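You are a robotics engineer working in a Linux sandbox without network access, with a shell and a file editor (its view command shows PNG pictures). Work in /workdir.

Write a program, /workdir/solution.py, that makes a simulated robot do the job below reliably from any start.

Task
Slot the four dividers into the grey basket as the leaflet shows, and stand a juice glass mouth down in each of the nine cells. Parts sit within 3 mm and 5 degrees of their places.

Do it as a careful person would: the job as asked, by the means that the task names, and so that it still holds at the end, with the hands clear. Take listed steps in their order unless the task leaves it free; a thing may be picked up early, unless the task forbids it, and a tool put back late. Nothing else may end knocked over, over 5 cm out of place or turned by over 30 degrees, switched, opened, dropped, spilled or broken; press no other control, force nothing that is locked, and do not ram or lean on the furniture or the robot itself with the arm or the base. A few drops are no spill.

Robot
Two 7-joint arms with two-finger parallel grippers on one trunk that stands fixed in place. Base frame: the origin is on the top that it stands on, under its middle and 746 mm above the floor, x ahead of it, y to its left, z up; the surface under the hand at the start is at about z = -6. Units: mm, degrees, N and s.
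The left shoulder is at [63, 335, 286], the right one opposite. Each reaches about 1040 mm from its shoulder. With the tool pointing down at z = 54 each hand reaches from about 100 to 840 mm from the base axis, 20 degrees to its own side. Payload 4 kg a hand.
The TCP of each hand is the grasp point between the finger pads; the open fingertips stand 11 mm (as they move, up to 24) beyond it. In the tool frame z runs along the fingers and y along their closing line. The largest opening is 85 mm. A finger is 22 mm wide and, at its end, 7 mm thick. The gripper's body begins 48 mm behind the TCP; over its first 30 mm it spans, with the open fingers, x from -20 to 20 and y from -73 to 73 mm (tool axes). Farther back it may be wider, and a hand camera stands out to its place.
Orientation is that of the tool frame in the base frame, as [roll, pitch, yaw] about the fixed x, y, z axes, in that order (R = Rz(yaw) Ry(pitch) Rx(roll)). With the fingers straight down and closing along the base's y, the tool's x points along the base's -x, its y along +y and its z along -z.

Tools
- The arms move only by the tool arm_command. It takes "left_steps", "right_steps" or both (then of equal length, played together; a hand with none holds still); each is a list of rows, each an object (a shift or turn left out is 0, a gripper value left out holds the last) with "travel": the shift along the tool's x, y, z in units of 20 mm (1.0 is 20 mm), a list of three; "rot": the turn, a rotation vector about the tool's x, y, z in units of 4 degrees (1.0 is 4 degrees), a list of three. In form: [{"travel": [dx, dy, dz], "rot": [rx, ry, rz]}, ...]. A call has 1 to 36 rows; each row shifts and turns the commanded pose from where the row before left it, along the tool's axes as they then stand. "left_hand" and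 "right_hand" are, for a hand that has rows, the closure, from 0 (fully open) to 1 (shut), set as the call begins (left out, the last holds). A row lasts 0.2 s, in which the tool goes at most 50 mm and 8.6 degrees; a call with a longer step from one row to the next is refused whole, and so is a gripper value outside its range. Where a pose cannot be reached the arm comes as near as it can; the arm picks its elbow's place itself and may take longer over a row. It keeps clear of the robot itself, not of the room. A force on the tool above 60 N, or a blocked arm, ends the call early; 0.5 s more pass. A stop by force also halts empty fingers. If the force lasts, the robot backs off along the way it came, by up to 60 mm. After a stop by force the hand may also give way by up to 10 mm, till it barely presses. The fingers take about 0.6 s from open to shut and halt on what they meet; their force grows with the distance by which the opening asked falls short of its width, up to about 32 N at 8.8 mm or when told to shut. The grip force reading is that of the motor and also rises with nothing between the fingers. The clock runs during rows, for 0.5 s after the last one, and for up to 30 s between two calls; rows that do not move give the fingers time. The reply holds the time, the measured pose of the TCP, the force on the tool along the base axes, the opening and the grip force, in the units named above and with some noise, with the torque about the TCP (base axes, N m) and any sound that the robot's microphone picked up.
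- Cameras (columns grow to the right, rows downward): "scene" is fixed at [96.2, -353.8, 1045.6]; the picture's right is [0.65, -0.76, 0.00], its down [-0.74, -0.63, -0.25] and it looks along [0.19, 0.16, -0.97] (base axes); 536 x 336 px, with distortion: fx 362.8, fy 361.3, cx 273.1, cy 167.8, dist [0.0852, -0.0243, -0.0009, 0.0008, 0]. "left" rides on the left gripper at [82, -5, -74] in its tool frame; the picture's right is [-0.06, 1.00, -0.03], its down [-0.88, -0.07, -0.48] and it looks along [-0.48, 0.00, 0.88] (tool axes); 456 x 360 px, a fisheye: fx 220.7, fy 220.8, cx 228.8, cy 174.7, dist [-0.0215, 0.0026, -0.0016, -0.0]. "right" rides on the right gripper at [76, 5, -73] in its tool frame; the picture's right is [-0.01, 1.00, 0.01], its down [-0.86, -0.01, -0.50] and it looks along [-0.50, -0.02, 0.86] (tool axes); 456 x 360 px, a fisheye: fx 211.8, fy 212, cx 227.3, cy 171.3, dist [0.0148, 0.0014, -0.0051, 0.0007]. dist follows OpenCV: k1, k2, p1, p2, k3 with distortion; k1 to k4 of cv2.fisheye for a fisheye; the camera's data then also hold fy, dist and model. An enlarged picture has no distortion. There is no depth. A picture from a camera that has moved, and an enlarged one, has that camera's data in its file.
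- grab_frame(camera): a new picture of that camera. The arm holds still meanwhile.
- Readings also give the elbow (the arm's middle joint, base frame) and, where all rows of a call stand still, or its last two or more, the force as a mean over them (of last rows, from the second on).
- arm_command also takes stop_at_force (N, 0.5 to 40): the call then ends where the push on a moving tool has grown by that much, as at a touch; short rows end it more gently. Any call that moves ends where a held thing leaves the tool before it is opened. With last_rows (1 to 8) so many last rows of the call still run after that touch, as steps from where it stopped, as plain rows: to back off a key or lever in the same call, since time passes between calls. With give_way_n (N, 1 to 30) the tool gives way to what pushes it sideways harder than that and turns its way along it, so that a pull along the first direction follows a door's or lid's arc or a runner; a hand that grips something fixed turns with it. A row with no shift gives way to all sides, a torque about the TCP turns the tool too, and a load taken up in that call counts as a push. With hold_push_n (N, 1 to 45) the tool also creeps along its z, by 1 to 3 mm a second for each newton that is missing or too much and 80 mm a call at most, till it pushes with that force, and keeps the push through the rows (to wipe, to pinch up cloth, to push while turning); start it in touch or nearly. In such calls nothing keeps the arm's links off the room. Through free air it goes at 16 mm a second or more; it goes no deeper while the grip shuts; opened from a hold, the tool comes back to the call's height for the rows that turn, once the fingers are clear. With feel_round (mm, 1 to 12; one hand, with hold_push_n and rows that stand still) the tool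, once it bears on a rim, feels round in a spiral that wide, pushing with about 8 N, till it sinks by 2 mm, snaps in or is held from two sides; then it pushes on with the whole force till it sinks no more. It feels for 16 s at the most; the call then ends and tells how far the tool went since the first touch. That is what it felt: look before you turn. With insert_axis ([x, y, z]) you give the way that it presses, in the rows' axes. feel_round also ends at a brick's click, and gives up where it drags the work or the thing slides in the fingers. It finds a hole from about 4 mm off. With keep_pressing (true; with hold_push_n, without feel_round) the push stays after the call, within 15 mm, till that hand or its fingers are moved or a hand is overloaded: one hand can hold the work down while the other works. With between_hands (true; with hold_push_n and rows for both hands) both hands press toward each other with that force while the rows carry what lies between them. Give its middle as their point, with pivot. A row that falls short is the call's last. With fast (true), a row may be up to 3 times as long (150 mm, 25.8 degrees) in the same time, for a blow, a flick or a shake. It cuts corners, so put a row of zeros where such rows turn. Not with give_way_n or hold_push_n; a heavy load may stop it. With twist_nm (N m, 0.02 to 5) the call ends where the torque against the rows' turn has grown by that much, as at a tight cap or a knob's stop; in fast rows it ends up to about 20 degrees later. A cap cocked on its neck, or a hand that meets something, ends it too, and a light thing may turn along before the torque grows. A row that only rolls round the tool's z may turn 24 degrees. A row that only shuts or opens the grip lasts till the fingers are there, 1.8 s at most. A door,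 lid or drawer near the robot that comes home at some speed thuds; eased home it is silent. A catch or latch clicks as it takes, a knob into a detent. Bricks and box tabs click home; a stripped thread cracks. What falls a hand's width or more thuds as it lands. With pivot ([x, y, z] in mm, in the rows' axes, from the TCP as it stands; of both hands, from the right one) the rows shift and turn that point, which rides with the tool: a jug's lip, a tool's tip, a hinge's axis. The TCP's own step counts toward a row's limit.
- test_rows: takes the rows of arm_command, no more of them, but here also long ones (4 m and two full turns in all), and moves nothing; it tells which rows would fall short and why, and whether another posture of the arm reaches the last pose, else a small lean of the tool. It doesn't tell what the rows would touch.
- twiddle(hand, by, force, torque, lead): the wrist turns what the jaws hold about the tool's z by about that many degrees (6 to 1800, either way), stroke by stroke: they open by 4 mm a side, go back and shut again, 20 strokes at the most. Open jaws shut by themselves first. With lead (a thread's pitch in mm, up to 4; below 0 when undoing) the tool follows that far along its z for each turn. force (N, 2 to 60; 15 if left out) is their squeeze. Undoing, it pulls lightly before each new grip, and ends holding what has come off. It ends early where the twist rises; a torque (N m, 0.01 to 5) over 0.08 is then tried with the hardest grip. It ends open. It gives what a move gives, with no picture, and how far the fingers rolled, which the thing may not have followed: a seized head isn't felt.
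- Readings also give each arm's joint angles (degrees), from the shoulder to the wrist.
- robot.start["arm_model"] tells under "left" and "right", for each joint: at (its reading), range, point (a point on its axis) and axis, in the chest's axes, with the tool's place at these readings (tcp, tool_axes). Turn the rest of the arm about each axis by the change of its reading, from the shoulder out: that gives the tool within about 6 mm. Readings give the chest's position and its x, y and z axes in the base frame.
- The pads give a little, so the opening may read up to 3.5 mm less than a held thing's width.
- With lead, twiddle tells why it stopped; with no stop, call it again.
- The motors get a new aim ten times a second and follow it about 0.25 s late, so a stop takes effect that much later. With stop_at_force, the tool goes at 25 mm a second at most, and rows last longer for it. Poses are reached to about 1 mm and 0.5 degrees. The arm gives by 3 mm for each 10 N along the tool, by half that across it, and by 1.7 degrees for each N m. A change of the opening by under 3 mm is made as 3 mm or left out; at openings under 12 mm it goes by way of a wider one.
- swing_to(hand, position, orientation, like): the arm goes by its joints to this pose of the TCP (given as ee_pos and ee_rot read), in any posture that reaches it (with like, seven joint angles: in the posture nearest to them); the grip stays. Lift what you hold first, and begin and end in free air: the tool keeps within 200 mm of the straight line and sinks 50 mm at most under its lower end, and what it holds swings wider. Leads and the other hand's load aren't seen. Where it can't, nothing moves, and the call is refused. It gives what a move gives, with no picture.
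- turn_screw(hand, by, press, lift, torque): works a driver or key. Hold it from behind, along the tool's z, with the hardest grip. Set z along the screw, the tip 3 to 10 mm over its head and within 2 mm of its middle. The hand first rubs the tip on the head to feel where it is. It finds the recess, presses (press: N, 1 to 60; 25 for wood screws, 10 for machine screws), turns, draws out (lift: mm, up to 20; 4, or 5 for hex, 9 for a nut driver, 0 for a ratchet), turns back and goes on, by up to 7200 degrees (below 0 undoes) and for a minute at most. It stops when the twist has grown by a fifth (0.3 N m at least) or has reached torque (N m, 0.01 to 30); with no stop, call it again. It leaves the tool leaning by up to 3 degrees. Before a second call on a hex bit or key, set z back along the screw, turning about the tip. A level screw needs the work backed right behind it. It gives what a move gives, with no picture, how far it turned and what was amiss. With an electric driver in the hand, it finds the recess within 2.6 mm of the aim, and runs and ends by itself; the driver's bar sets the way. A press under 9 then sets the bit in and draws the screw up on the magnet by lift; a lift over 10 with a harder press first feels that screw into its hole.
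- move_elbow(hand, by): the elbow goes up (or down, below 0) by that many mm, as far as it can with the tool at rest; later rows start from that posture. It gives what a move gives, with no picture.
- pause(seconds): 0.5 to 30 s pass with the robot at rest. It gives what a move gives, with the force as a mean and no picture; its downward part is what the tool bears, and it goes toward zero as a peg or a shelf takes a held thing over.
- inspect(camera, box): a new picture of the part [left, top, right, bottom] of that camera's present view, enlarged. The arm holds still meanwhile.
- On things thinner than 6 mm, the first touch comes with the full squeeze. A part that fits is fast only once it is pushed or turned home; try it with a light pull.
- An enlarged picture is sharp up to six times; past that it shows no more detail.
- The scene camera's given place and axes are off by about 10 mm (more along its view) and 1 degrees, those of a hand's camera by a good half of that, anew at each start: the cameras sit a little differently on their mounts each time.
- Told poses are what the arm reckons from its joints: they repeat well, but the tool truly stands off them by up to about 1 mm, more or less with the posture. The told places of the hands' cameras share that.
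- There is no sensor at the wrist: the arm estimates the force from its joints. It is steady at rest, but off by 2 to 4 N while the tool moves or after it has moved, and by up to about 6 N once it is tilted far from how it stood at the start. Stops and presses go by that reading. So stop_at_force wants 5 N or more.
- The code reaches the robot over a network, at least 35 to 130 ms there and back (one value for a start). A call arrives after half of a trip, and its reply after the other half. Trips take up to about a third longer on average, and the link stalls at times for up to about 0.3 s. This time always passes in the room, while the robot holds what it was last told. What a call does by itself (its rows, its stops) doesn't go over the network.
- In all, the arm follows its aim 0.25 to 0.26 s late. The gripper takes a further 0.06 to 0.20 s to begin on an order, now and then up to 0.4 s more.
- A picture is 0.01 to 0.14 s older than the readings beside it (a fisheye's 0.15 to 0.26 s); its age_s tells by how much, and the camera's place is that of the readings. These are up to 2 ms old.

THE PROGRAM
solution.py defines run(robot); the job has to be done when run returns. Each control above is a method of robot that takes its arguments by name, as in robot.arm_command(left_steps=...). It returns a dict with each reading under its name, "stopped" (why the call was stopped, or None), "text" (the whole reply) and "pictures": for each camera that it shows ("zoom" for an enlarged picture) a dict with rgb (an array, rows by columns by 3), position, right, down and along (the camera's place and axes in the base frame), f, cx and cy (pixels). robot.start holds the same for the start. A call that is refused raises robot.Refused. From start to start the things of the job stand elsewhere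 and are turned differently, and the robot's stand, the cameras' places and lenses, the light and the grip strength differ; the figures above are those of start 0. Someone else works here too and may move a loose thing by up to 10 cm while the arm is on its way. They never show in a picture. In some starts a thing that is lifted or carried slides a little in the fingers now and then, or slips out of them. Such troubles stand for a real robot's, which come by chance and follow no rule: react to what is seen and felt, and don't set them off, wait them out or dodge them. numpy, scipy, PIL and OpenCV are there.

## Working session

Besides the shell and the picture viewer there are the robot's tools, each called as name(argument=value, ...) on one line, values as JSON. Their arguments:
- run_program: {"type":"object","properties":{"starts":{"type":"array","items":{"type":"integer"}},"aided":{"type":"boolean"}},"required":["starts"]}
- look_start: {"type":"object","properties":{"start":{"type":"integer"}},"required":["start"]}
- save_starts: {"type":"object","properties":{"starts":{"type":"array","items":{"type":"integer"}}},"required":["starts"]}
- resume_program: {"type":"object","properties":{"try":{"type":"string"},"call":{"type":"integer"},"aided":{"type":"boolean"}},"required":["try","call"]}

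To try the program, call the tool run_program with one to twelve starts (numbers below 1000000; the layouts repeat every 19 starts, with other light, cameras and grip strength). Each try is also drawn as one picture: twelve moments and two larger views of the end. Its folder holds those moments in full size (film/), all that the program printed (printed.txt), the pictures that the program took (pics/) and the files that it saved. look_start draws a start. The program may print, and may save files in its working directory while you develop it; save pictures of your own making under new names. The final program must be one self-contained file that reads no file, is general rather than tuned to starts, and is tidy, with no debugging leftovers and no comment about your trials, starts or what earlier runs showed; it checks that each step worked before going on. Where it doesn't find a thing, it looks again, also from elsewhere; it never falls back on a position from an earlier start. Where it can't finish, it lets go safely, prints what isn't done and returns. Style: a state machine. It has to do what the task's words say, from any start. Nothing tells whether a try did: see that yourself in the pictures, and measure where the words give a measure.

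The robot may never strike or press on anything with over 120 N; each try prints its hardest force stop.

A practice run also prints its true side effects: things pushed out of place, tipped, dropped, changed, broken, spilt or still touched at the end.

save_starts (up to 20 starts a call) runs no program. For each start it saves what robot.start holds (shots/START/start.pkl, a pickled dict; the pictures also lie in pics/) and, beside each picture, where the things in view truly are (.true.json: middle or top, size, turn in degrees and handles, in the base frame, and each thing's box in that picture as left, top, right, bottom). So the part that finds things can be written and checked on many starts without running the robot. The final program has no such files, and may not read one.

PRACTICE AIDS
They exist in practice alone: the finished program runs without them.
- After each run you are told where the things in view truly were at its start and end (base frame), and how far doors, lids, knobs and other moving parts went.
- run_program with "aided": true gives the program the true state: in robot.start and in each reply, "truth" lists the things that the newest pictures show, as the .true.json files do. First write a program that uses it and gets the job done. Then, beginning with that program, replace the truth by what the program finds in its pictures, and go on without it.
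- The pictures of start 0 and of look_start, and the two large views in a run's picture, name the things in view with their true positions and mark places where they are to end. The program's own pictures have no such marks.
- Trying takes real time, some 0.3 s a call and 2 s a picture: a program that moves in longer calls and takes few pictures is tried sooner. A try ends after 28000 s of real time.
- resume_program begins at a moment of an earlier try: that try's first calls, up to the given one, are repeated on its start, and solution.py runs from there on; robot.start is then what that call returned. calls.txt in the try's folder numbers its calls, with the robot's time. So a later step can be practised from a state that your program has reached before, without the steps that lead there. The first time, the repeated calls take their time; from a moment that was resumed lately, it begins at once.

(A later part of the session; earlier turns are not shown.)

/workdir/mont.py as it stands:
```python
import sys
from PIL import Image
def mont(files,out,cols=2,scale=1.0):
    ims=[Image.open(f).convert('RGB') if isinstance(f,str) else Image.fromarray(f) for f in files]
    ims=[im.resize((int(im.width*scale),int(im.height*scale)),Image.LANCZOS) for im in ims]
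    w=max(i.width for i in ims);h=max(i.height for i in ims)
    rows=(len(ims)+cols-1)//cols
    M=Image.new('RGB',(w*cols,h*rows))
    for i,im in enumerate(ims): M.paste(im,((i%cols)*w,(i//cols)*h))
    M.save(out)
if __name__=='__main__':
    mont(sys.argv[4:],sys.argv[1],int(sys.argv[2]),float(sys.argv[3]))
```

View /workdir/v.png

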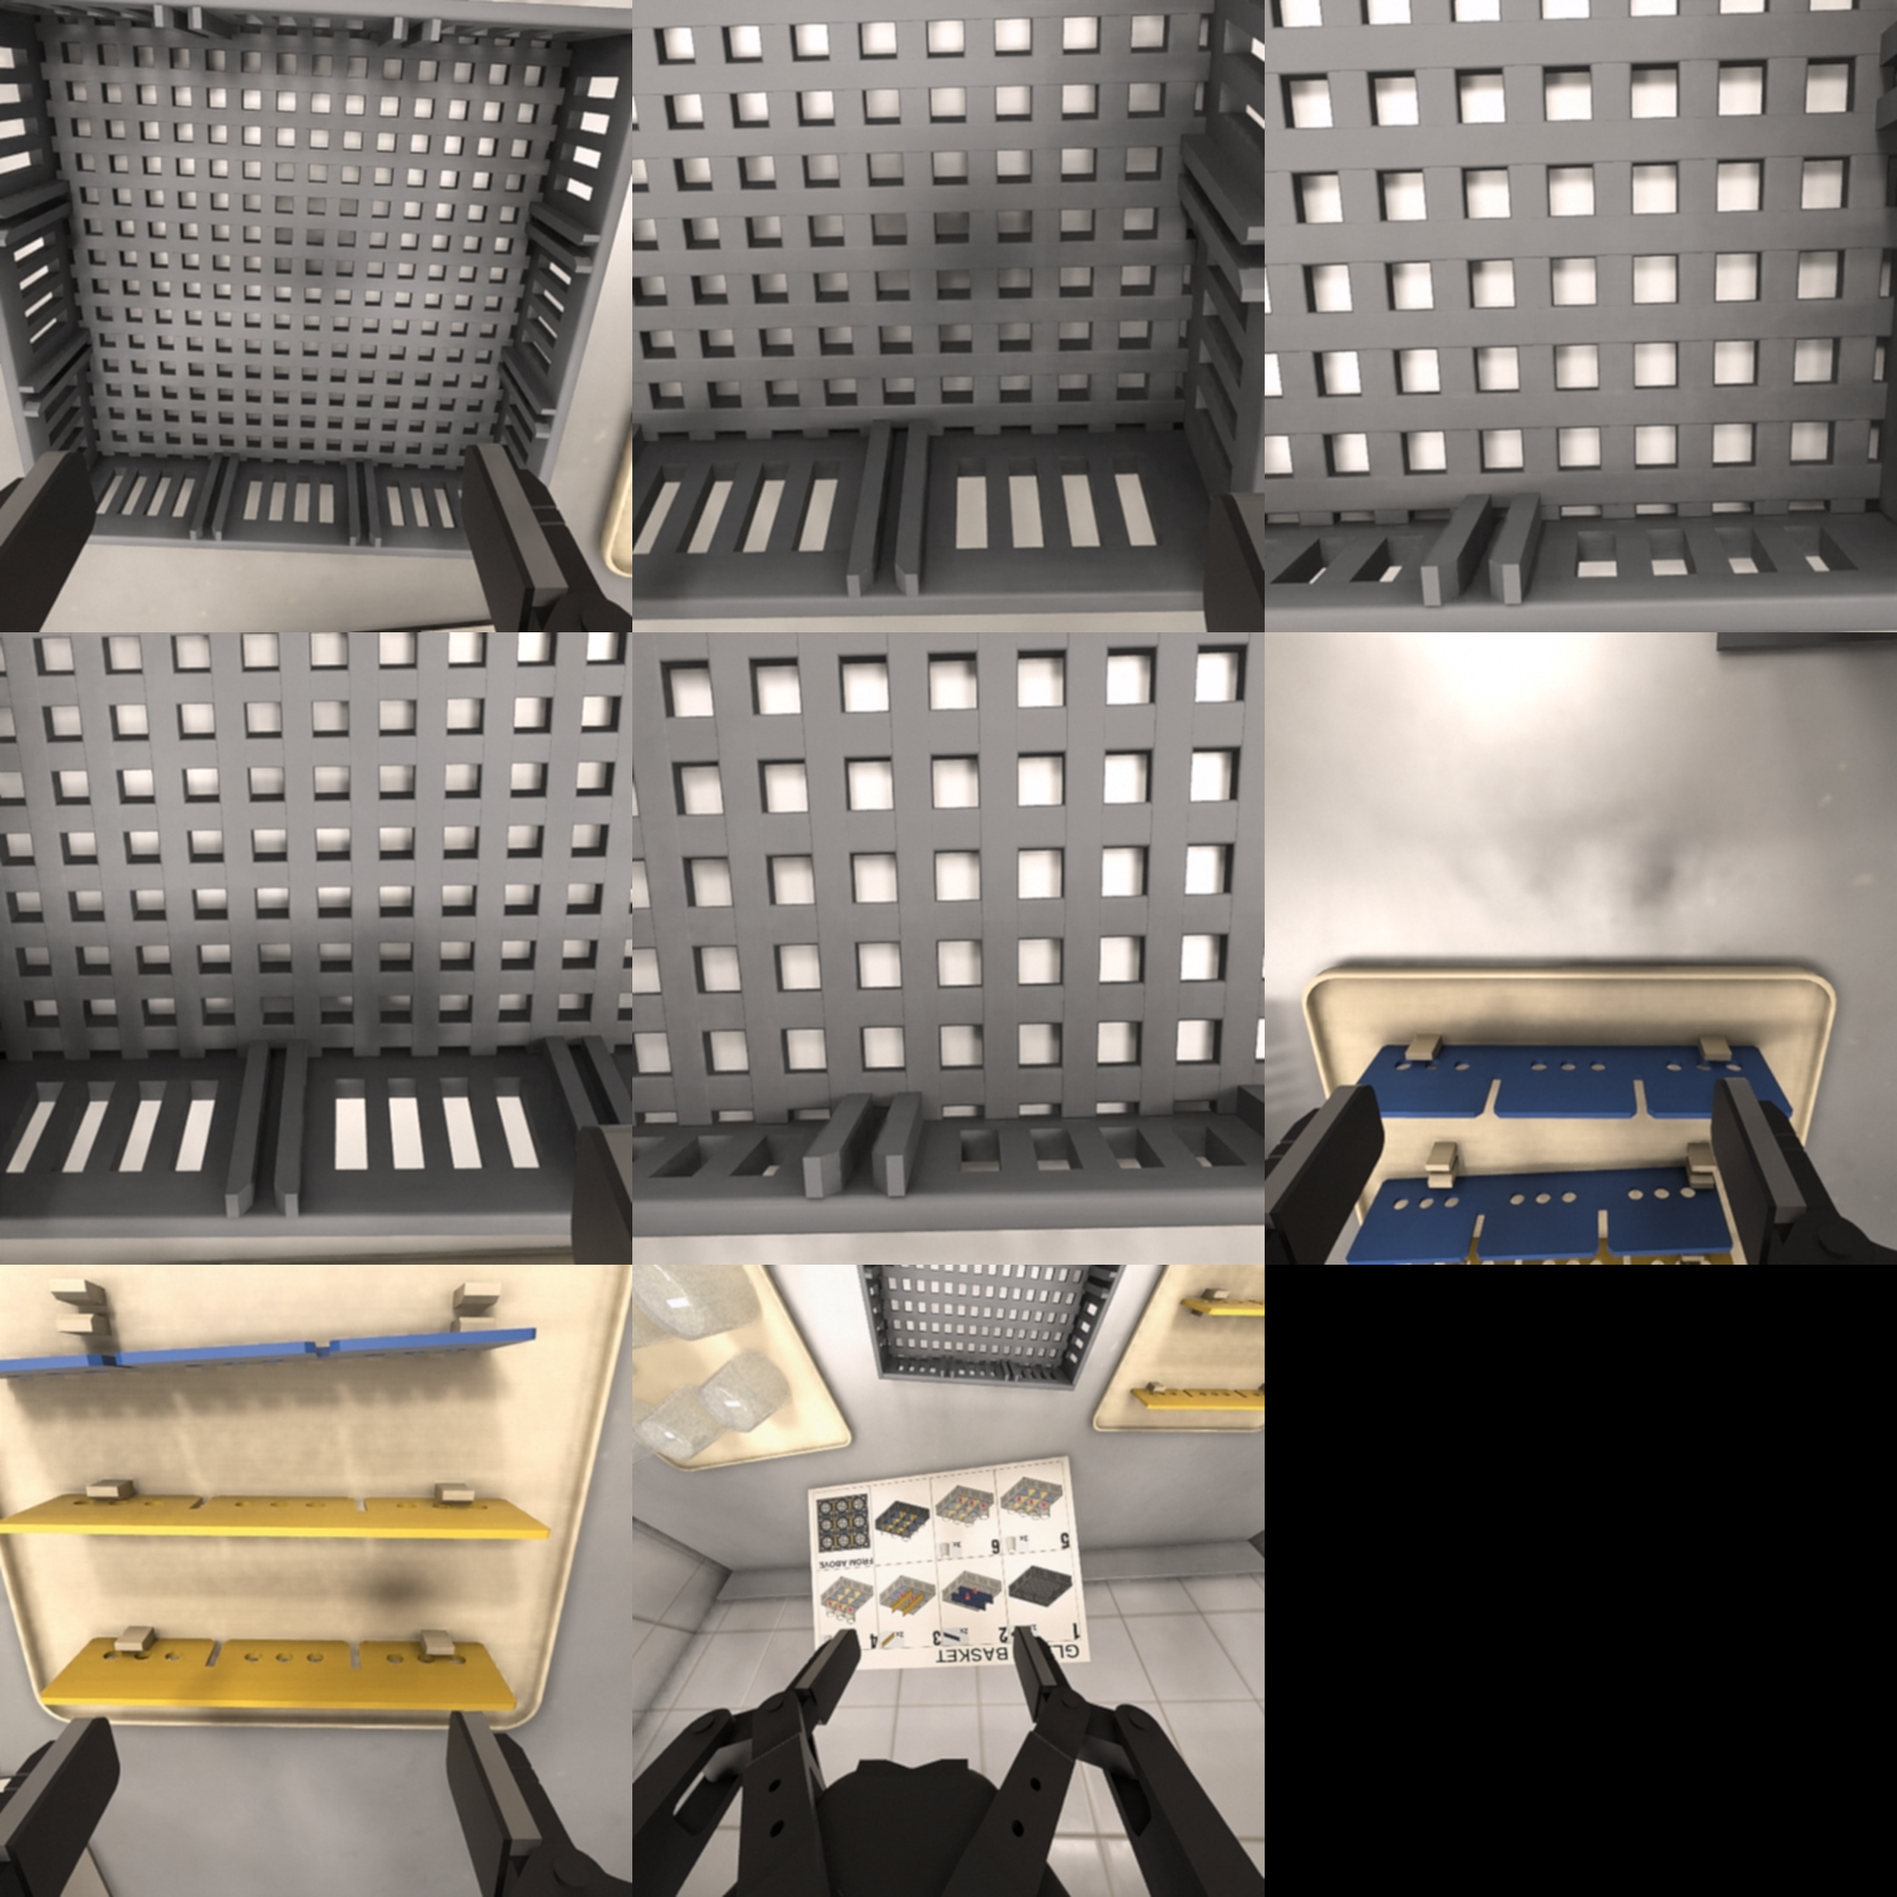

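```bash
cd /workdir; cat runs/003_start3/pics/005_zoom.json; echo; cat runs/003_start3/pics/004_left.json; echo; cat > dev/vlib.py <<'E'
import numpy as np, cv2, json
from PIL import Image
from scipy.spatial.transform import Rotation as Rot
def load(path):
    d=json.load(open(path[:-4]+'.json')); d['rgb']=np.array(Image.open(path).convert('RGB')); return d
class View:
    def __init__(s,d):
        s.d=d;s.rgb=d['rgb'];s.p=np.array(d['position'],float)
        s.R=Rot.from_matrix(np.array([d['right'],d['down'],d['along']]).T).as_matrix()
        s.f=np.array([d['f'],d.get('fy',d['f'])]);s.c=np.array([d['cx'],d['cy']]);s.model=d.get('model');s.k=np.array(d.get('dist',[0]*5),float)
    def lens(s,q):
        if s.model=='fisheye':
            r=np.maximum(np.hypot(q[...,0],q[...,1]),1e-9);t=np.arctan2(r,q[...,2]);t2=t*t;k=s.k
            xy=q[...,:2]*(t*(1+t2*(k[0]+t2*(k[1]+t2*(k[2]+t2*k[3]))))/r)[...,None]
        else:
            xy=q[...,:2]/np.maximum(q[...,2:],1e-3)
            if s.model:
                x,y=xy[...,0],xy[...,1];r2=x*x+y*y;k=s.k;g=1+r2*(k[0]+r2*(k[1]+r2*k[4]))
                xy=np.stack([x*g+2*k[2]*x*y+k[3]*(r2+2*x*x),y*g+k[2]*(r2+2*y*y)+2*k[3]*x*y],-1)
        return xy*s.f+s.c
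    def proj(s,P): return s.lens((np.asarray(P,float)-s.p)@s.R)
    def rays(s,uv):
        xy=(np.asarray(uv,float)-s.c)/s.f
        if s.model=='fisheye':
            td=np.maximum(np.linalg.norm(xy,axis=-1),1e-9);t=td.copy();k=s.k
            for _ in range(8):
                t2=t*t;t=td/(1+t2*(k[0]+t2*(k[1]+t2*(k[2]+t2*k[3]))))
            q=np.concatenate([xy*(np.sin(t)/td)[...,None],np.cos(t)[...,None]],-1)
        else:
            q=np.concatenate([xy,np.ones_like(xy[...,:1])],-1)
            for _ in range(8): q[...,:2]+=xy-(s.lens(q)-s.c)/s.f
        return q@s.R.T
    def onplane(s,uv,z):
        d=s.rays(uv);return s.p+d*((z-s.p[2])/d[...,2:])
    def ortho(s,c,yaw,z,half,res):
        a=np.arange(-half,half+1e-6,res);X,Y=np.meshgrid(a,a);t=np.radians(yaw)
        P=np.stack([c[0]+X*np.cos(t)-Y*np.sin(t),c[1]+X*np.sin(t)+Y*np.cos(t),np.full_like(X,z)],-1)
        uv=s.proj(P).astype(np.float32)
        return cv2.remap(s.rgb,uv[...,0],uv[...,1],cv2.INTER_CUBIC)
E
cat > dev/m1.py <<'E'
import sys;sys.path+=['dev','.']
from vlib import *
from mont import mont
from scipy import ndimage as ndi
from scipy.optimize import least_squares
D='runs/003_start3/pics/'
names=['002_left','004_left','005_zoom','007_left','008_zoom','010_left','012_zoom','014_left','015_zoom','017_left','018_zoom']
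V=[View(load(D+n+'.png')) for n in names]
c=np.array([354,-45.]);yaw=-4;out=[];B=[]
def R2(a): a=np.radians(a);return np.array([[np.cos(a),-np.sin(a)],[np.sin(a),np.cos(a)]])
for v,n in zip(V,names):
    o=v.ortho(c,yaw,0,110,.5);g=np.log(o.astype(np.float32).mean(2)+10)
    d=cv2.GaussianBlur(g,(0,0),3)-cv2.GaussianBlur(g,(0,0),7)
    m=(d==ndi.maximum_filter(d,13))&(d>.05)
    ij=np.argwhere(m)[:,::-1];xy=ij*.5-110
    best=max((abs(np.exp(2j*np.pi*xy[:,0]/p).sum())+abs(np.exp(2j*np.pi*xy[:,1]/p).sum()),p) for p in np.arange(10,14,.02))
    p=best[1];ph=[np.angle(np.exp(2j*np.pi*xy[:,k]/p).sum())/2/np.pi*p for k in (0,1)]
    print(n,len(xy),best,ph)
    for q in ij: cv2.circle(o,tuple(int(a) for a in q),1,(255,0,0),-1)
    out.append(o)
mont(out[:3]+out[7:8],'v.png',2,1.4)
E
python3 dev/m1.py
```

```text
{"position": [278.8, -40.0, 186.7], "right": [0.0255, 0.9997, 0.0013], "down": [0.9228, -0.024, 0.3845], "along": [0.3845, -0.0086, -0.9231], "f": 380.5, "cx": 234.4, "cy": 212.5, "age_s": 0.172}
{"position": [278.9, -40.0, 186.6], "right": [0.0254, 0.9997, 0.0014], "down": [0.9228, -0.024, 0.3844], "along": [0.3844, -0.0084, -0.9231], "f": 191.4, "cx": 232.5, "cy": 173.9, "fy": 191.6, "dist": [0.059, 0.0208, -0.0026, -0.0005], "model": "fisheye", "age_s": 0.169}
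002_left 322 (np.float64(348.47506366411494), np.float64(11.339999999999971)) [np.float64(0.8235119154173656), np.float64(-1.3713366075442126)]
004_left 382 (np.float64(322.7887276720269), np.float64(11.119999999999976)) [np.float64(-0.47293210660575), np.float64(-1.9809283325314433)]
005_zoom 406 (np.float64(322.73090940980524), np.float64(11.019999999999978)) [np.float64(-0.3372353241329569), np.float64(-1.0041932084704102)]
007_left 421 (np.float64(263.99798251732807), np.float64(10.91999999999998)) [np.float64(2.3798608829709926), np.float64(1.2683440055801503)]
008_zoom 117 (np.float64(64.07477248394687), np.float64(10.679999999999986)) [np.float64(3.9403162446349156), np.float64(3.5860109222185637)]
010_left 289 (np.float64(198.87387703646075), np.float64(10.95999999999998)) [np.float64(0.0022041598902747764), np.float64(0.6304815152448199)]
012_zoom 72 (np.float64(77.5607291455049), np.float64(11.019999999999978)) [np.float64(0.3471280342911774), np.float64(1.4898804494719236)]
014_left 382 (np.float64(308.5618594673648), np.float64(11.039999999999978)) [np.float64(4.194431137109894), np.float64(2.330156373937445)]
015_zoom 111 (np.float64(114.34983180591186), np.float64(10.91999999999998)) [np.float64(4.383333427627537), np.float64(2.907624294616969)]
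017_left 249 (np.float64(245.55917892870974), np.float64(11.079999999999977)) [np.float64(3.9847661850137284), np.float64(-1.4034228370632182)]
018_zoom 74 (np.float64(61.23581954531102), np.float64(10.999999999999979)) [np.float64(5.127479072912722), np.float64(-0.6035559484279664)]
```

View /workdir/v.png

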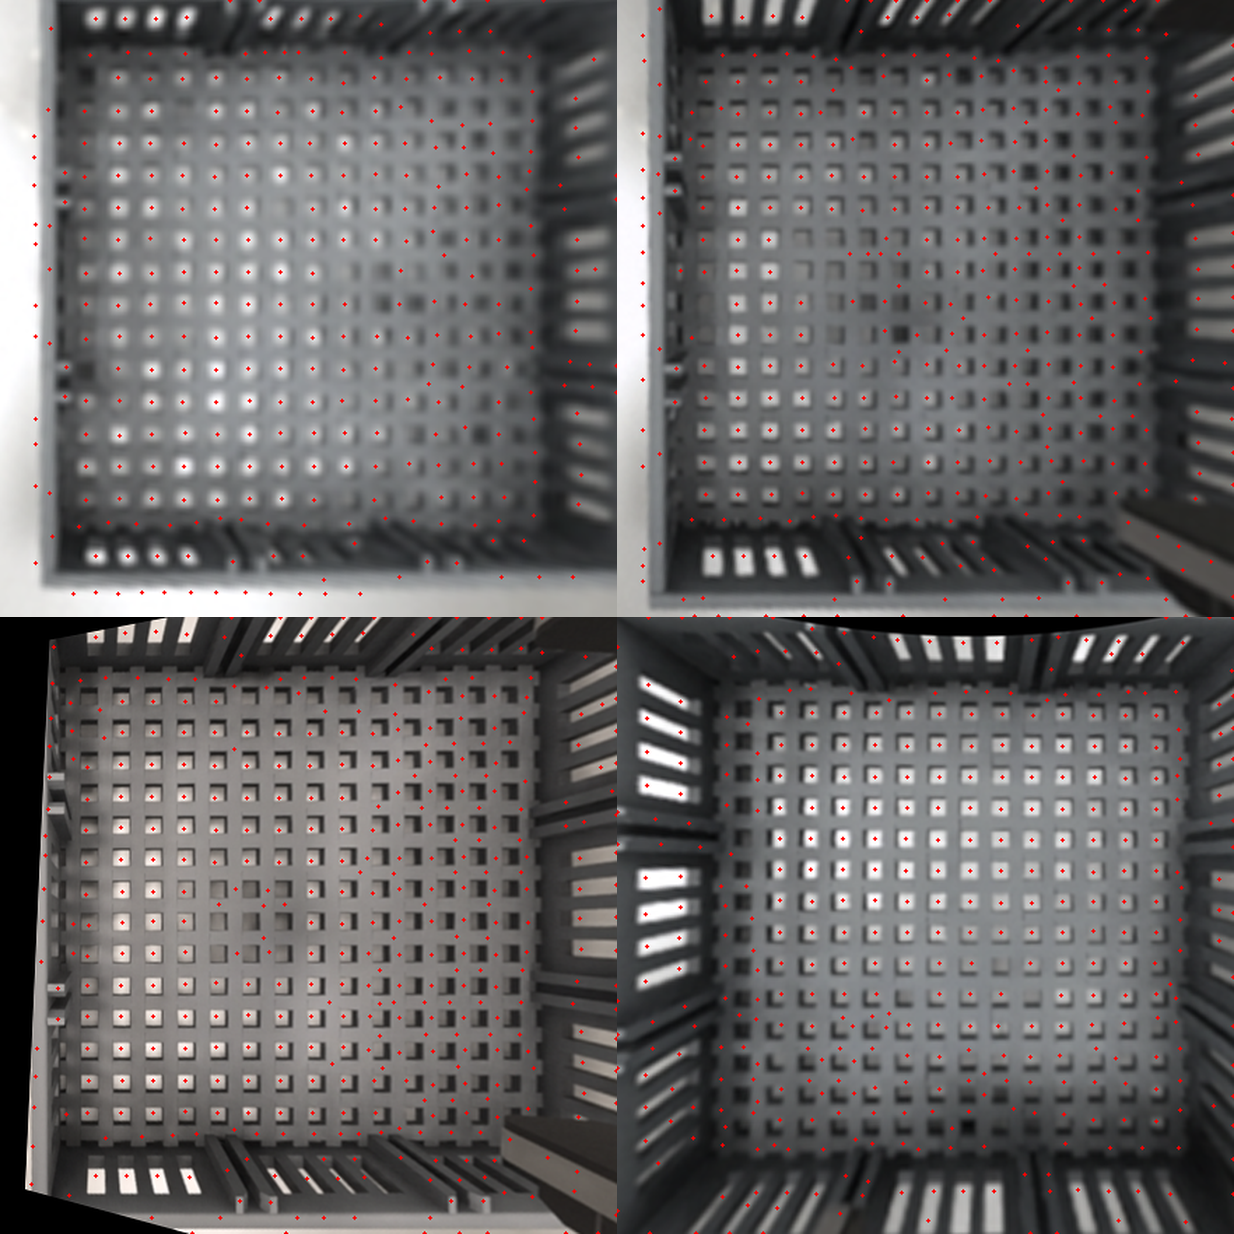

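```bash
cd /workdir; cat > dev/m2.py <<'E'
import sys;sys.path+=['dev','.']
from vlib import *
from mont import mont
from scipy import ndimage as ndi
from scipy.optimize import least_squares
import copy
D='runs/003_start3/pics/'
names=['002_left','004_left','007_left','010_left','014_left','017_left']
V=[View(load(D+n+'.png')) for n in names]
def Rz(a): return Rot.from_euler('z',a,degrees=True).as_matrix()
def corr(v,x):
    w=copy.copy(v);w.p=v.p+v.R@x[:3];w.R=v.R@Rot.from_rotvec(x[3:6],degrees=True).as_matrix();return w
t=np.linspace(-.94,.94,40)
U=np.concatenate([np.c_[np.ones(40),t,0*t]@Rz(90*k).T for k in range(4)]);N=np.concatenate([np.tile([1,0,0],(40,1))@Rz(90*k).T for k in range(4)])
def pts(x): return (U*x[10])@Rz(x[9]).T+x[6:9]
x=np.array([0,0,-10,0,0,0,354,-45,44,-4,94.5])
for rng in [8,6,4,2.5,2,2]:
    obs=[]
    for v in V:
        w=corr(v,x);P=pts(x);n3=N@Rz(x[9]).T;uv=w.proj(P);tg=w.proj(P+np.cross(n3,[0,0,1]))-uv;n=np.c_[tg[:,1],-tg[:,0]];n/=np.linalg.norm(n,axis=1)[:,None]
        n*=np.sign(((w.proj(P+n3)-uv)*n).sum(1))[:,None]
        s=np.arange(-rng,rng+.01,.1);q=uv[:,None]+n[:,None]*s[None,:,None]
        g=cv2.GaussianBlur(v.rgb.astype(np.float32).mean(2),(0,0),.7)
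        pr=ndi.map_coordinates(g,[q[...,1],q[...,0]],order=3,mode='nearest');gr=np.gradient(pr,.1,axis=1)
        k=gr.argmax(1);ok=(gr.max(1)>4)&(k>0)&(k<len(s)-1)&(((w.p-P)*n3).sum(1)<0)&(uv>3).all(1)&(uv<[452,356]).all(1)
        obs.append((ok,q[np.arange(len(k)),k][ok],n[ok]))
    def res(x):
        P=pts(x)
        return np.concatenate([((corr(v,x).proj(P[o[0]])-o[1])*o[2]).sum(1) for v,o in zip(V,obs)]+[[(x[8]-43.7)*.3]])
    r=least_squares(res,x,loss='cauchy',f_scale=rng/6);x=r.x;print(np.round(x,2),np.median(abs(r.fun)),len(r.fun))
i=0
for o in obs:
    f=np.full(160,np.nan);f[o[0]]=r.fun[i:i+o[0].sum()];i+=o[0].sum();print(np.round(np.nanmedian(f.reshape(8,20),1),2))
out=[]
for n,c,z,h in [('012_zoom',[80,30],x[8],20),('018_zoom',[30,80],x[8],20),('012_zoom',[75,50],0,40),('008_zoom',[80,30],0,20)]:
    v=corr(View(load(D+n+'.png')),x);cc=x[6:9]+Rz(x[9])@[c[0],c[1],0]
    o=v.ortho(cc,x[9],z,h,h/250)
    for a in range(-h,h,5):
        k=int((a+h)/h*250);cv2.line(o,(k,0),(k,8),(255,0,0));cv2.line(o,(0,k),(8,k),(255,0,0));cv2.putText(o,str(a+c[0]),(k,18),0,.3,(255,0,0));cv2.putText(o,str(a+c[1]),(10,k),0,.3,(255,0,0))
    out.append(o)
# divider face
for n,c in [('022_zoom',[276-1.5,223,19]),('025_zoom',[474-1.5,217,19])]:
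    v=corr(View(load(D+n+'.png')),x);A,Z=np.meshgrid(np.arange(0,100,.2),np.arange(30,-30,-.2))
    P=np.array(c)+A[...,None]*Rz(88)[:,0]+Z[...,None]*[0,0,1];uv=v.proj(P).astype(np.float32);out.append(cv2.remap(v.rgb,uv[...,0],uv[...,1],cv2.INTER_CUBIC))
mont(out,'v.png',2,1)
E
python3 dev/m2.py 2>&1 | grep -v -i warn
```

```text
  f=np.full(160,np.nan);f[o[0]]=r.fun[i:i+o[0].sum()];i+=o[0].sum();print(np.round(np.nanmedian(f.reshape(8,20),1),2))
[ 6.2700e+00 -2.0000e-01 -8.0800e+00 -7.4000e-01 -1.9000e-01 -2.9000e-01
  3.5457e+02 -4.5430e+01  4.3140e+01 -3.9000e+00  9.2510e+01] 0.7124196352700032 659
[ 7.0600e+00 -5.0000e-01 -1.0620e+01 -1.1100e+00 -2.3000e-01 -6.8000e-01
  3.5468e+02 -4.6320e+01  4.4260e+01 -3.9400e+00  9.2800e+01] 0.8370920840337588 702
[ 6.8900e+00 -5.8000e-01 -1.0740e+01 -1.1600e+00 -1.5000e-01 -7.2000e-01
  3.5474e+02 -4.6360e+01  4.4230e+01 -3.8400e+00  9.2820e+01] 0.7114112649049849 726
[ 6.6900e+00 -6.7000e-01 -1.0970e+01 -1.2200e+00 -6.0000e-02 -8.2000e-01
  3.5484e+02 -4.6510e+01  4.4110e+01 -3.7200e+00  9.2970e+01] 0.695776299967116 718
[ 6.490e+00 -7.600e-01 -1.123e+01 -1.260e+00  6.000e-02 -8.600e-01
  3.548e+02 -4.659e+01  4.402e+01 -3.630e+00  9.307e+01] 0.5956128016519315 654
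[ 6.3400e+00 -7.4000e-01 -1.1350e+01 -1.2700e+00  1.2000e-01 -8.8000e-01
  3.5482e+02 -4.6600e+01  4.4030e+01 -3.5900e+00  9.3110e+01] 0.5652578977832363 657
[-0.01  0.07  0.59 -1.62  1.71 -1.58  1.61  1.25]
[-0.91 -0.96 -0.01  0.79 -0.1   0.82  0.62 -0.19]
[ 1.01  1.38 -1.72 -0.91 -0.74  0.05  0.09 -1.42]
[-0.27  0.35  0.71  1.57   nan   nan  1.   -0.3 ]
[ 0.11 -0.39  0.17  0.52  0.16 -0.69 -0.71   nan]
[ 0.64 -0.06 -0.97 -0.19 -0.69  0.32   nan   nan]
```

View /workdir/v.png

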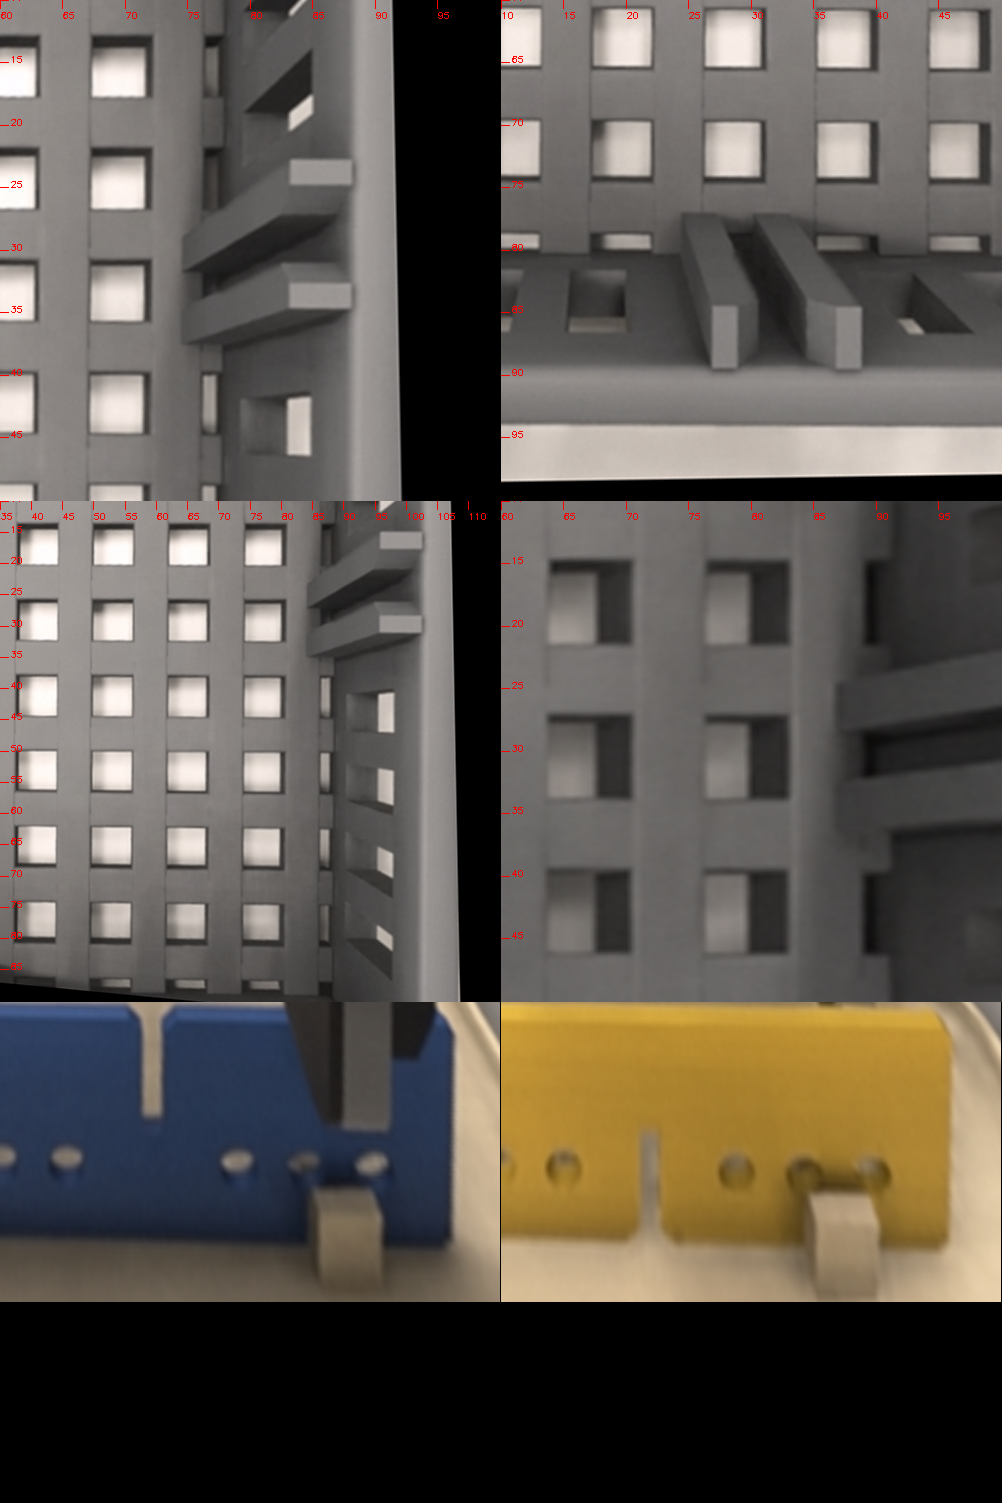

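```bash
cd /workdir; cat >> dev/m2.py <<'E'
np.set_printoptions(suppress=True,precision=2)
for v,o in zip(V,obs):
    P=pts(x)
    r=least_squares(lambda y:((corr(v,y).proj(P[o[0]])-o[1])*o[2]).sum(1),x[:6],loss='cauchy',f_scale=.5)
    print(r.x-x[:6],np.median(abs(r.fun)))
E
python3 dev/m2.py 2>&1 | tail -6
cat > dev/xlib.py <<'E'
import numpy as np, pickle
from scipy.spatial.transform import Rotation as Rot
np.set_printoptions(suppress=True,precision=2,linewidth=200)
def down(yaw,tilt=0.0):
    return (Rot.from_euler('xyz',[180,0,yaw],degrees=True)*Rot.from_euler('y',tilt,degrees=True)).as_matrix()
class Arm:
    def __init__(s,robot,side):
        s.robot=robot;s.side=side;s.take(robot.start); s.cp,s.cR=s.p,s.R; s.verbose=True
    def take(s,r):
        s.r=r;s.p=np.array(r[s.side+'_ee_pos']);s.R=Rot.from_euler('xyz',r[s.side+'_ee_rot'],degrees=True).as_matrix()
        s.f=np.array(r[s.side+'_ft_force']);s.w=r[s.side+'_grip_width']
    def rows(s,p,R,step=40,turn=8,p0=None,R0=None):
        p0=s.cp if p0 is None else p0;R0=s.cR if R0 is None else R0
        p=np.array(p,float)
        rv=Rot.from_matrix(R0.T@R).as_rotvec()
        n=int(max(1,np.ceil(np.linalg.norm(p-p0)/step),np.ceil(np.degrees(np.linalg.norm(rv))/turn)))
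        out=[]
        for i in range(n):
            Ri=R0@Rot.from_rotvec(rv*i/n).as_matrix()
            out.append({'travel':(Ri.T@(p-p0)/n/20).tolist(),'rot':(np.degrees(rv)/n/4).tolist()})
        return out
    def say(s,tag):
        print(s.side,tag,s.cp,'err',s.p-s.cp,Rot.from_matrix(s.R@s.cR.T).as_rotvec(degrees=True),'F',s.f,s.r[s.side+'_ft_torque'],'w',s.w,s.r['stopped'],'t',s.r['time'],[l for l in s.r['text'].split('\n') if l.split(':')[0] not in s.r or 'sound' in l])
    def go(s,p,R=None,step=30,turn=7,still=0,**kw):
        R=s.cR if R is None else R
        rows=s.rows(p,R,step,turn)+[{}]*still
        for i in range(0,len(rows),36):
            s.take(s.robot.arm_command(**{s.side+'_steps':rows[i:i+36]},**kw))
            if s.r['stopped']: break
        s.cp,s.cR=np.array(p,float),R
        if s.verbose or s.r['stopped']: s.say('go')
        if s.r['stopped']: s.cp,s.cR=s.p,s.R; print(s.r[s.side+'_joint angles'],s.r[s.side+'_elbow'])
        return s.r
    def grip(s,w,n=1):
        s.take(s.robot.arm_command(**{s.side+'_steps':[{}]*n,s.side+'_hand':float(np.clip(1-w/85,0,1))}))
        s.say('grip %s force %s'%(w,s.r[s.side+'_grip_force']))
def things(r,name): return [t for t in r['truth'] if t['name']==name]
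E
cat > dev/e2.py <<'E'
def run(robot):
    L=Arm(robot,'left');R=Arm(robot,'right')
    b=things(robot.start,'glass basket')[0];c=np.array(b['centre'])
    for p,o in [([c[0],c[1],130],down(180,30)),([c[0]+20,c[1]+50,130],down(270,0))]:
        L.go(p,o)
        robot.grab_frame(camera='left')
        for k in range(3):
            L.take(robot.pause(seconds=.5));L.say('pause')
            r=robot.grab_frame(camera='left')
        print(r.keys())
        for k in range(3): L.go(p,o)
    for d in [.3,.3,.3,.3,-.3,-.3,-.3,-.3]:
        L.go(L.cp+[d,0,0],still=2)
    print(robot.test_rows(left_steps=L.rows([171,-390,60],down(180),2000,360)))
    print(robot.test_rows(right_steps=R.rows([171,-390,160],down(180),2000,360)+[{'travel':[0,0,5]}])['text'])
    print(robot.test_rows(right_steps=R.rows([171,-390,60],down(160,30),2000,360))['text'])
    print(robot.test_rows(right_steps=R.rows([161,-372,35],down(90,30),2000,360))['text'])
    print(robot.test_rows(right_steps=R.rows([161,-372,35],down(270,30),2000,360))['text'])
    print(robot.test_rows(right_steps=R.rows([161,-372,35],down(90,42),2000,360))['text'])
    print(robot.test_rows(right_steps=R.rows([c[0],c[1],130],down(180),2000,360))['text'])
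    R.go([400,-550,300],down(180))
    print(robot.test_rows(left_steps=L.rows([171,-390,60],down(180),2000,360))['text'])
    print(robot.test_rows(left_steps=L.rows([161,-372,35],down(270),2000,360))['text'])
    R.go([171,-390,120],down(160,30))
    print(R.r['text'])
    robot.grab_frame(camera='right')
E
cat dev/xlib.py dev/e2.py > solution.py; sed -i "s/print(robot.test_rows(left_steps=L.rows(\[171,-390,60\],down(180),2000,360)))/print({k:v for k,v in robot.test_rows(left_steps=L.rows([171,-390,60],down(180),2000,360)).items() if k!='truth'})/" solution.py
```

```text
[-7.42 -3.75 -2.3  -0.61  1.17 -0.27] 0.215606036486294
[ 1.8   4.17 -0.73  1.31 -0.39  0.17] 0.1069561077090219
[-6.83  5.39 -0.39  1.48  1.74  1.07] 0.1653707517732667
[-0.5   3.86  1.18  1.59  0.19  0.31] 0.07896031923746356
[-1.69  1.3   1.09  0.18  0.54 -0.01] 0.12102441007274317
[-0.71  2.57  2.29  1.44 -0.08  0.32] 0.09918016226328663
```

run_program(starts=[3], aided=true)

```text
start 3: the program ran to its end; ended at 32 s after 42 calls; force stops 0; side effects: none; picture: runs/004_start3/film.png
truly, at the start (base frame, mm): glass basket middle [354.0, -45.0, 18.0], turned -94.0 degrees; long divider middle [276.0, 223.0, 19.0], turned 88.0 degrees; long divider middle [357.0, 206.0, 19.0], turned 92.0 degrees; cross divider middle [408.0, 219.0, 19.0], turned 88.0 degrees; cross divider middle [474.0, 217.0, 19.0], turned 88.0 degrees; juice glass middle [453.0, -284.0, 35.0], turned -109.0 degrees; juice glass middle [479.0, -372.0, 35.0], turned -131.0 degrees; juice glass middle [490.0, -454.0, 35.0], turned -42.0 degrees; juice glass middle [388.0, -269.0, 35.0], turned -71.0 degrees; juice glass middle [396.0, -353.0, 35.0], turned 91.0 degrees; juice glass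 middle [425.0, -429.0, 35.0], turned 80.0 degrees; juice glass middle [275.0, -274.0, 35.0], turned -4.0 degrees; juice glass middle [294.0, -352.0, 35.0], turned 44.0 degrees; juice glass middle [298.0, -476.0, 35.0], turned 134.0 degrees; glass basket leaflet middle [668.0, -105.0, 123.0], turned -83.0 degrees; divider tray middle [375.0, 220.0, 2.0], turned -92.0 degrees
truly, at the end (base frame, mm): glass basket middle [354.0, -45.0, 18.0], turned -94.0 degrees; long divider middle [276.0, 223.0, 19.0], turned 88.0 degrees; long divider middle [357.0, 206.0, 19.0], turned 92.0 degrees; cross divider middle [408.0, 219.0, 19.0], turned 88.0 degrees; cross divider middle [474.0, 217.0, 19.0], turned 88.0 degrees; juice glass middle [453.0, -284.0, 35.0], turned -109.0 degrees; juice glass middle [479.0, -372.0, 35.0], turned -131.0 degrees; juice glass middle [490.0, -454.0, 35.0], turned -42.0 degrees; juice glass middle [388.0, -269.0, 35.0], turned -71.0 degrees; juice glass middle [396.0, -353.0, 35.0], turned 91.0 degrees; juice glass middle [425.0, -429.0, 35.0], turned 80.0 degrees; juice glass middle [275.0, -274.0, 35.0], turned -4.0 degrees; juice glass middle [294.0, -352.0, 35.0], turned 44.0 degrees; juice glass middle [298.0, -476.0, 35.0], turned 134.0 degrees; divider tray middle [375.0, 220.0, 2.0], turned -92.0 degrees; draining tray middle [395.0, -364.0, -1.0], turned -83.0 degrees
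}
right hand would fall short: row 1, 2 (row 1: the arm would meet the robot's body; short by 86.0 mm and 0.0 degrees; no clear posture reaches the last pose from here; it does with the tool turned by [0.0, 30.0, 0.0] degrees about the base axes)
every row is in reach
right hand would fall short: row 1 (row 1: joint 4, 7 at its end (1 is at the shoulder); short by 65.0 mm and 20.0 degrees; no clear posture reaches the last pose from here; it does with the tool turned by [0.0, 13.0, 7.0] degrees about the base axes)
right hand would fall short: row 1 (row 1: joint 4 at its end (1 is at the shoulder); short by 126.0 mm and 39.0 degrees; no clear posture reaches the last pose from here)
right hand would fall short: row 1 (row 1: the arm would meet the robot's body; short by 4.0 mm and 1.0 degrees; no clear posture reaches the last pose from here; it does with the tool turned by [0.0, 11.0, 10.0] degrees about the base axes)
right hand would fall short: row 1 (row 1: the arm would meet the other arm; short by 40.0 mm and 0.0 degrees; no clear posture reaches the last pose from here; it does with the tool turned by [11.0, 11.0, 0.0] degrees about the base axes)
right go [ 400. -550.  300.] err [-0.2 -0.4 -0.8] [ 0.2  0.1 -0.1] F [-1.2  0.1  2.7] [0.11, -0.18, 0.06] w 85.2 None t 28.5 []
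left hand would fall short: row 1 (row 1: the arm would meet the robot's body; short by 95.0 mm and 19.0 degrees; no clear posture reaches the last pose from here)
left hand would fall short: row 1 (row 1: the arm would meet the robot's body; short by 66.0 mm and 0.0 degrees; no clear posture reaches the last pose from here)
right go [ 171. -390.  120.] err [0.2 0.4 0.3] [0.2  0.04 0.2 ] F [-1.4 -0.4  0.5] [0.25, -0.27, -0.02] w 85.2 None t 31.7 []
time: 31.7
left_ee_pos: [373.7, 5.0, 130.0]
left_ee_rot: [179.9, -0.2, -90.2]
left_ft_force: [1.4, 0.2, 0.7]
left_ft_torque: [-0.05, 0.29, -0.04]
left_grip_width: 85.2
left_grip_force: 0.1
left_joint angles: [66.7, 33.0, 31.2, 101.4, -21.3, 51.5, 64.1]
left_elbow: [158.0, 120.0, 637.0]
right_ee_pos: [171.2, -389.6, 120.3]
right_ee_rot: [179.8, -30.1, 160.3]
right_ft_force: [-1.4, -0.4, 0.5]
right_ft_torque: [0.25, -0.27, -0.02]
right_grip_width: 85.2
right_grip_force: 0.0
right_joint angles: [101.9, -57.7, 93.7, 136.5, 39.2, 76.6, 117.8]
right_elbow: [144.0, -671.8, 515.8]
right joints allow a turn about the tool's z of: [350.0, -60.0]
chest position: [-0.0, -0.1, 285.7]
chest axes: [[1.0, 0.0, 0.0], [0.0, 1.0, 0.0], [0.0, 0.0, 1.0]]
```

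```bash
cd /workdir; head -38 runs/004_start3/printed.txt | cut -c1-900
```

```text
left go [354. -45. 130.] err [ 0.4 -0.1 -0.2] [-0.09  0.   -0.05] F [ 0.4 -0.5  1.4] [0.11, -0.1, -0.14] w 85.2 None t 1.6 []
left pause [354. -45. 130.] err [ 0.2 -0.1  0.3] [-0.17  0.    0.  ] F [ 0.4 -0.4  1.3] [0.12, -0.1, -0.13] w 85.2 None t 2.7 []
left pause [354. -45. 130.] err [ 0.2 -0.1  0.2] [-0.17  0.    0.  ] F [ 0.3 -0.4  1.3] [0.12, -0.09, -0.13] w 85.2 None t 3.8 []
left pause [354. -45. 130.] err [ 0.2 -0.1  0.2] [-0.17  0.    0.  ] F [ 0.4 -0.4  1.3] [0.13, -0.1, -0.13] w 85.2 None t 5.0 []
dict_keys(['stopped', 'text', 'taken', 'truth', 'pictures'])
left go [354. -45. 130.] err [ 0.2 -0.1  0.2] [-0.17  0.    0.  ] F [ 0.4 -0.4  1.3] [0.13, -0.09, -0.14] w 85.2 None t 5.8 []
left go [354. -45. 130.] err [ 0.2 -0.1  0.2] [-0.17  0.    0.  ] F [ 0.3 -0.4  1.3] [0.13, -0.1, -0.14] w 85.2 None t 6.5 []
left go [354. -45. 130.] err [ 0.2 -0.1  0.2] [-0.17  0.    0.  ] F [ 0.3 -0.4  1.3] [0.13, -0.1, -0.14] w 85.2 None t 7.3 []
left go [374.   5. 130.] err [-0.3  0.3 -0.2] [-0.2  0.1 -0. ] F [ 1.8 -0.4  0.6] [0.0, 0.31, -0.1] w 85.2 None t 10.7 []
left pause [374.   5. 130.] err [-0.1  0.2 -0.1] [-0.2  0.1 -0.2] F [ 1.8 -0.5  0.6] [0.0, 0.31, -0.09] w 85.2 None t 11.8 []
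left pause [374.   5. 130.] err [-0.1  0.2 -0.1] [-0.2  0.1 -0.2] F [ 1.9 -0.5  0.5] [0.0, 0.32, -0.09] w 85.2 None t 12.9 []
left pause [374.   5. 130.] err [-0.1  0.2 -0.1] [-0.2  0.1 -0.2] F [ 1.9 -0.5  0.5] [0.0, 0.32, -0.1] w 85.2 None t 14.1 []
dict_keys(['stopped', 'text', 'taken', 'truth', 'pictures'])
left go [374.   5. 130.] err [-0.2  0.2 -0.1] [-0.2  0.1 -0.2] F [ 1.9 -0.5  0.6] [0.01, 0.32, -0.1] w 85.2 None t 14.9 []
left go [374.   5. 130.] err [-0.1  0.2 -0.1] [-0.2  0.1 -0.2] F [ 1.9 -0.5  0.6] [0.01, 0.32, -0.1] w 85.2 None t 15.7 []
left go [374.   5. 130.] err [-0.1  0.2 -0.1] [-0.2  0.1 -0.2] F [ 1.9 -0.5  0.6] [0.01, 0.32, -0.1] w 85.2 None t 16.4 []
left go [374.3   5.  130. ] err [-0.4  0.2 -0.1] [-0.2  0.1 -0.2] F [ 1.9 -0.5  0.6] [0.0, 0.32, -0.09] w 85.2 None t 17.6 []
left go [374.6   5.  130. ] err [-0.8  0.2 -0.1] [-0.2  0.1 -0.2] F [ 1.8 -0.5  0.6] [0.0, 0.31, -0.09] w 85.2 None t 18.8 []
left go [374.9   5.  130. ] err [-0.1  0.1 -0.2] [-0.2  0.1 -0.2] F [ 1.6 -0.1  0.3] [-0.06, 0.31, -0.08] w 85.2 None t 19.9 []
left go [375.2   5.  130. ] err [-0.3  0.1 -0.1] [-0.2  0.1 -0.2] F [ 1.6 -0.1  0.3] [-0.06, 0.32, -0.07] w 85.2 None t 21.1 []
left go [374.9   5.  130. ] err [-0.1  0.1 -0.1] [-0.2  0.1 -0.2] F [ 1.5 -0.1  0.3] [-0.06, 0.31, -0.07] w 85.2 None t 22.2 []
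left go [374.6   5.  130. ] err [ 0.3  0.1 -0.1] [-0.2  0.1 -0.2] F [ 1.6 -0.1  0.3] [-0.07, 0.31, -0.07] w 85.2 None t 23.4 []
left go [374.3   5.  130. ] err [-0.6  0.1  0. ] [-0.2  0.1 -0.2] F [1.4 0.2 0.7] [-0.06, 0.28, -0.04] w 85.2 None t 24.6 []
left go [374.   5. 130.] err [-0.2  0.1 -0.1] [-0.2  0.1 -0.2] F [1.4 0.2 0.7] [-0.06, 0.28, -0.04] w 85.2 None t 25.7 []
{'stopped': None, 'text': 'left hand would fall short: row 1 (row 1: the arm would meet the other arm; short by 112.0 mm and 22.0 degrees; no clear posture reaches the last pose from here)', 'left hand would fall short': 'row 1 (row 1: the arm would meet the other arm; short by 112.0 mm and 22.0 degrees; no clear posture reaches the last pose from here)', 'pictures': {}}
right hand would fall short: row 1, 2 (row 1: the arm would meet the robot's body; short by 86.0 mm and 0.0 degrees; no clear posture reaches the last pose from here; it does with the tool turned by [0.0, 30.0, 0.0] degrees about the base axes)
every row is in reach
right hand would fall short: row 1 (row 1: joint 4, 7 at its end (1 is at the shoulder); short by 65.0 mm and 20.0 degrees; no clear posture reaches the last pose from here; it does with the tool turned by [0.0, 13.0, 7.0] degrees about the base axes)
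right hand would fall short: row 1 (row 1: joint 4 at its end (1 is at the shoulder); short by 126.0 mm and 39.0 degrees; no clear posture reaches the last pose from here)
right hand would fall short: row 1 (row 1: the arm would meet the robot's body; short by 4.0 mm and 1.0 degrees; no clear posture reaches the last pose from here; it does with the tool turned by [0.0, 11.0, 10.0] degrees about the base axes)
right hand would fall short: row 1 (row 1: the arm would meet the other arm; short by 40.0 mm and 0.0 degrees; no clear posture reaches the last pose from here; it does with the tool turned by [11.0, 11.0, 0.0] degrees about the base axes)
right go [ 400. -550.  300.] err [-0.2 -0.4 -0.8] [ 0.2  0.1 -0.1] F [-1.2  0.1  2.7] [0.11, -0.18, 0.06] w 85.2 None t 28.5 []
left hand would fall short: row 1 (row 1: the arm would meet the robot's body; short by 95.0 mm and 19.0 degrees; no clear posture reaches the last pose from here)
left hand would fall short: row 1 (row 1: the arm would meet the robot's body; short by 66.0 mm and 0.0 degrees; no clear posture reaches the last pose from here)
right go [ 171. -390.  120.] err [0.2 0.4 0.3] [0.2  0.04 0.2 ] F [-1.4 -0.4  0.5] [0.25, -0.27, -0.02] w 85.2 None t 31.7 []
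time: 31.7
left_ee_pos: [373.7, 5.0, 130.0]
left_ee_rot: [179.9, -0.2, -90.2]
```

```bash
cd /workdir; cat > dev/m3.py <<'E'
import sys,glob;sys.path+=['dev','.']
from vlib import *
np.set_printoptions(suppress=True,precision=2)
fs=sorted(glob.glob('runs/004_start3/pics/*_left.png'))[1:]
print(fs)
for grp in (fs[:4],fs[4:8]):
    ref=cv2.cvtColor(load(grp[-1])['rgb'],cv2.COLOR_RGB2GRAY)
    p=cv2.goodFeaturesToTrack(ref,300,.02,5)
    for f in grp[:-1]:
        d=load(f);g=cv2.cvtColor(d['rgb'],cv2.COLOR_RGB2GRAY)
        q,st,e=cv2.calcOpticalFlowPyrLK(ref,g,p,None)
        dd=(q-p)[:,0];y=p[:,0,1]
        print(f,d['position'],d['age_s'],[np.median(dd[(y>a)&(y<a+60)],0) for a in range(60,360,60)],g.mean())
E
python3 dev/m3.py 2>/dev/null; python3 mont.py v.png 3 1.3 runs/004_start3/pics/002_left.png runs/003_start3/pics/007_left.png runs/004_start3/pics/04*_right.png
```

```text
['runs/004_start3/pics/002_left.png', 'runs/004_start3/pics/004_left.png', 'runs/004_start3/pics/006_left.png', 'runs/004_start3/pics/008_left.png', 'runs/004_start3/pics/015_left.png', 'runs/004_start3/pics/017_left.png', 'runs/004_start3/pics/019_left.png', 'runs/004_start3/pics/021_left.png']
runs/004_start3/pics/002_left.png [319.1, -39.8, 239.6] 0.183 [array([-0.78,  0.04], dtype=float32), array([-0.31,  0.47], dtype=float32), array([-0.27,  0.55], dtype=float32), array([-0.19,  0.77], dtype=float32), array([0.01, 0.26], dtype=float32)] 137.93848684210528
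runs/004_start3/pics/004_left.png [319.0, -39.5, 240.0] 0.185 [array([0.04, 0.02], dtype=float32), array([0.01, 0.  ], dtype=float32), array([ 0.02, -0.01], dtype=float32), array([ 0.02, -0.05], dtype=float32), array([-0.  , -0.02], dtype=float32)] 130.58339424951268
runs/004_start3/pics/006_left.png [319.0, -39.5, 239.9] 0.164 [array([-0.01,  0.  ], dtype=float32), array([-0.01,  0.01], dtype=float32), array([-0.  ,  0.01], dtype=float32), array([-0.01,  0.01], dtype=float32), array([0.  , 0.01], dtype=float32)] 131.86489400584796
runs/004_start3/pics/015_left.png [368.4, -80.0, 207.3] 0.17 [array([ 0.27, -0.11], dtype=float32), array([-0.01,  0.2 ], dtype=float32), array([-0.21, -0.29], dtype=float32), array([-0.47, -0.04], dtype=float32), array([-0.1 ,  0.08], dtype=float32)] 140.38384502923978
runs/004_start3/pics/017_left.png [368.4, -80.1, 207.3] 0.182 [array([0.03, 0.01], dtype=float32), array([0.03, 0.  ], dtype=float32), array([0.02, 0.  ], dtype=float32), array([ 0.01, -0.01], dtype=float32), array([0., 0.], dtype=float32)] 131.01135477582847
runs/004_start3/pics/019_left.png [368.4, -80.1, 207.3] 0.184 [array([0.  , 0.02], dtype=float32), array([ 0.01, -0.09], dtype=float32), array([-0.  ,  0.05], dtype=float32), array([ 0.08, -0.06], dtype=float32), array([ 0.01, -0.09], dtype=float32)] 123.7979958576998
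```

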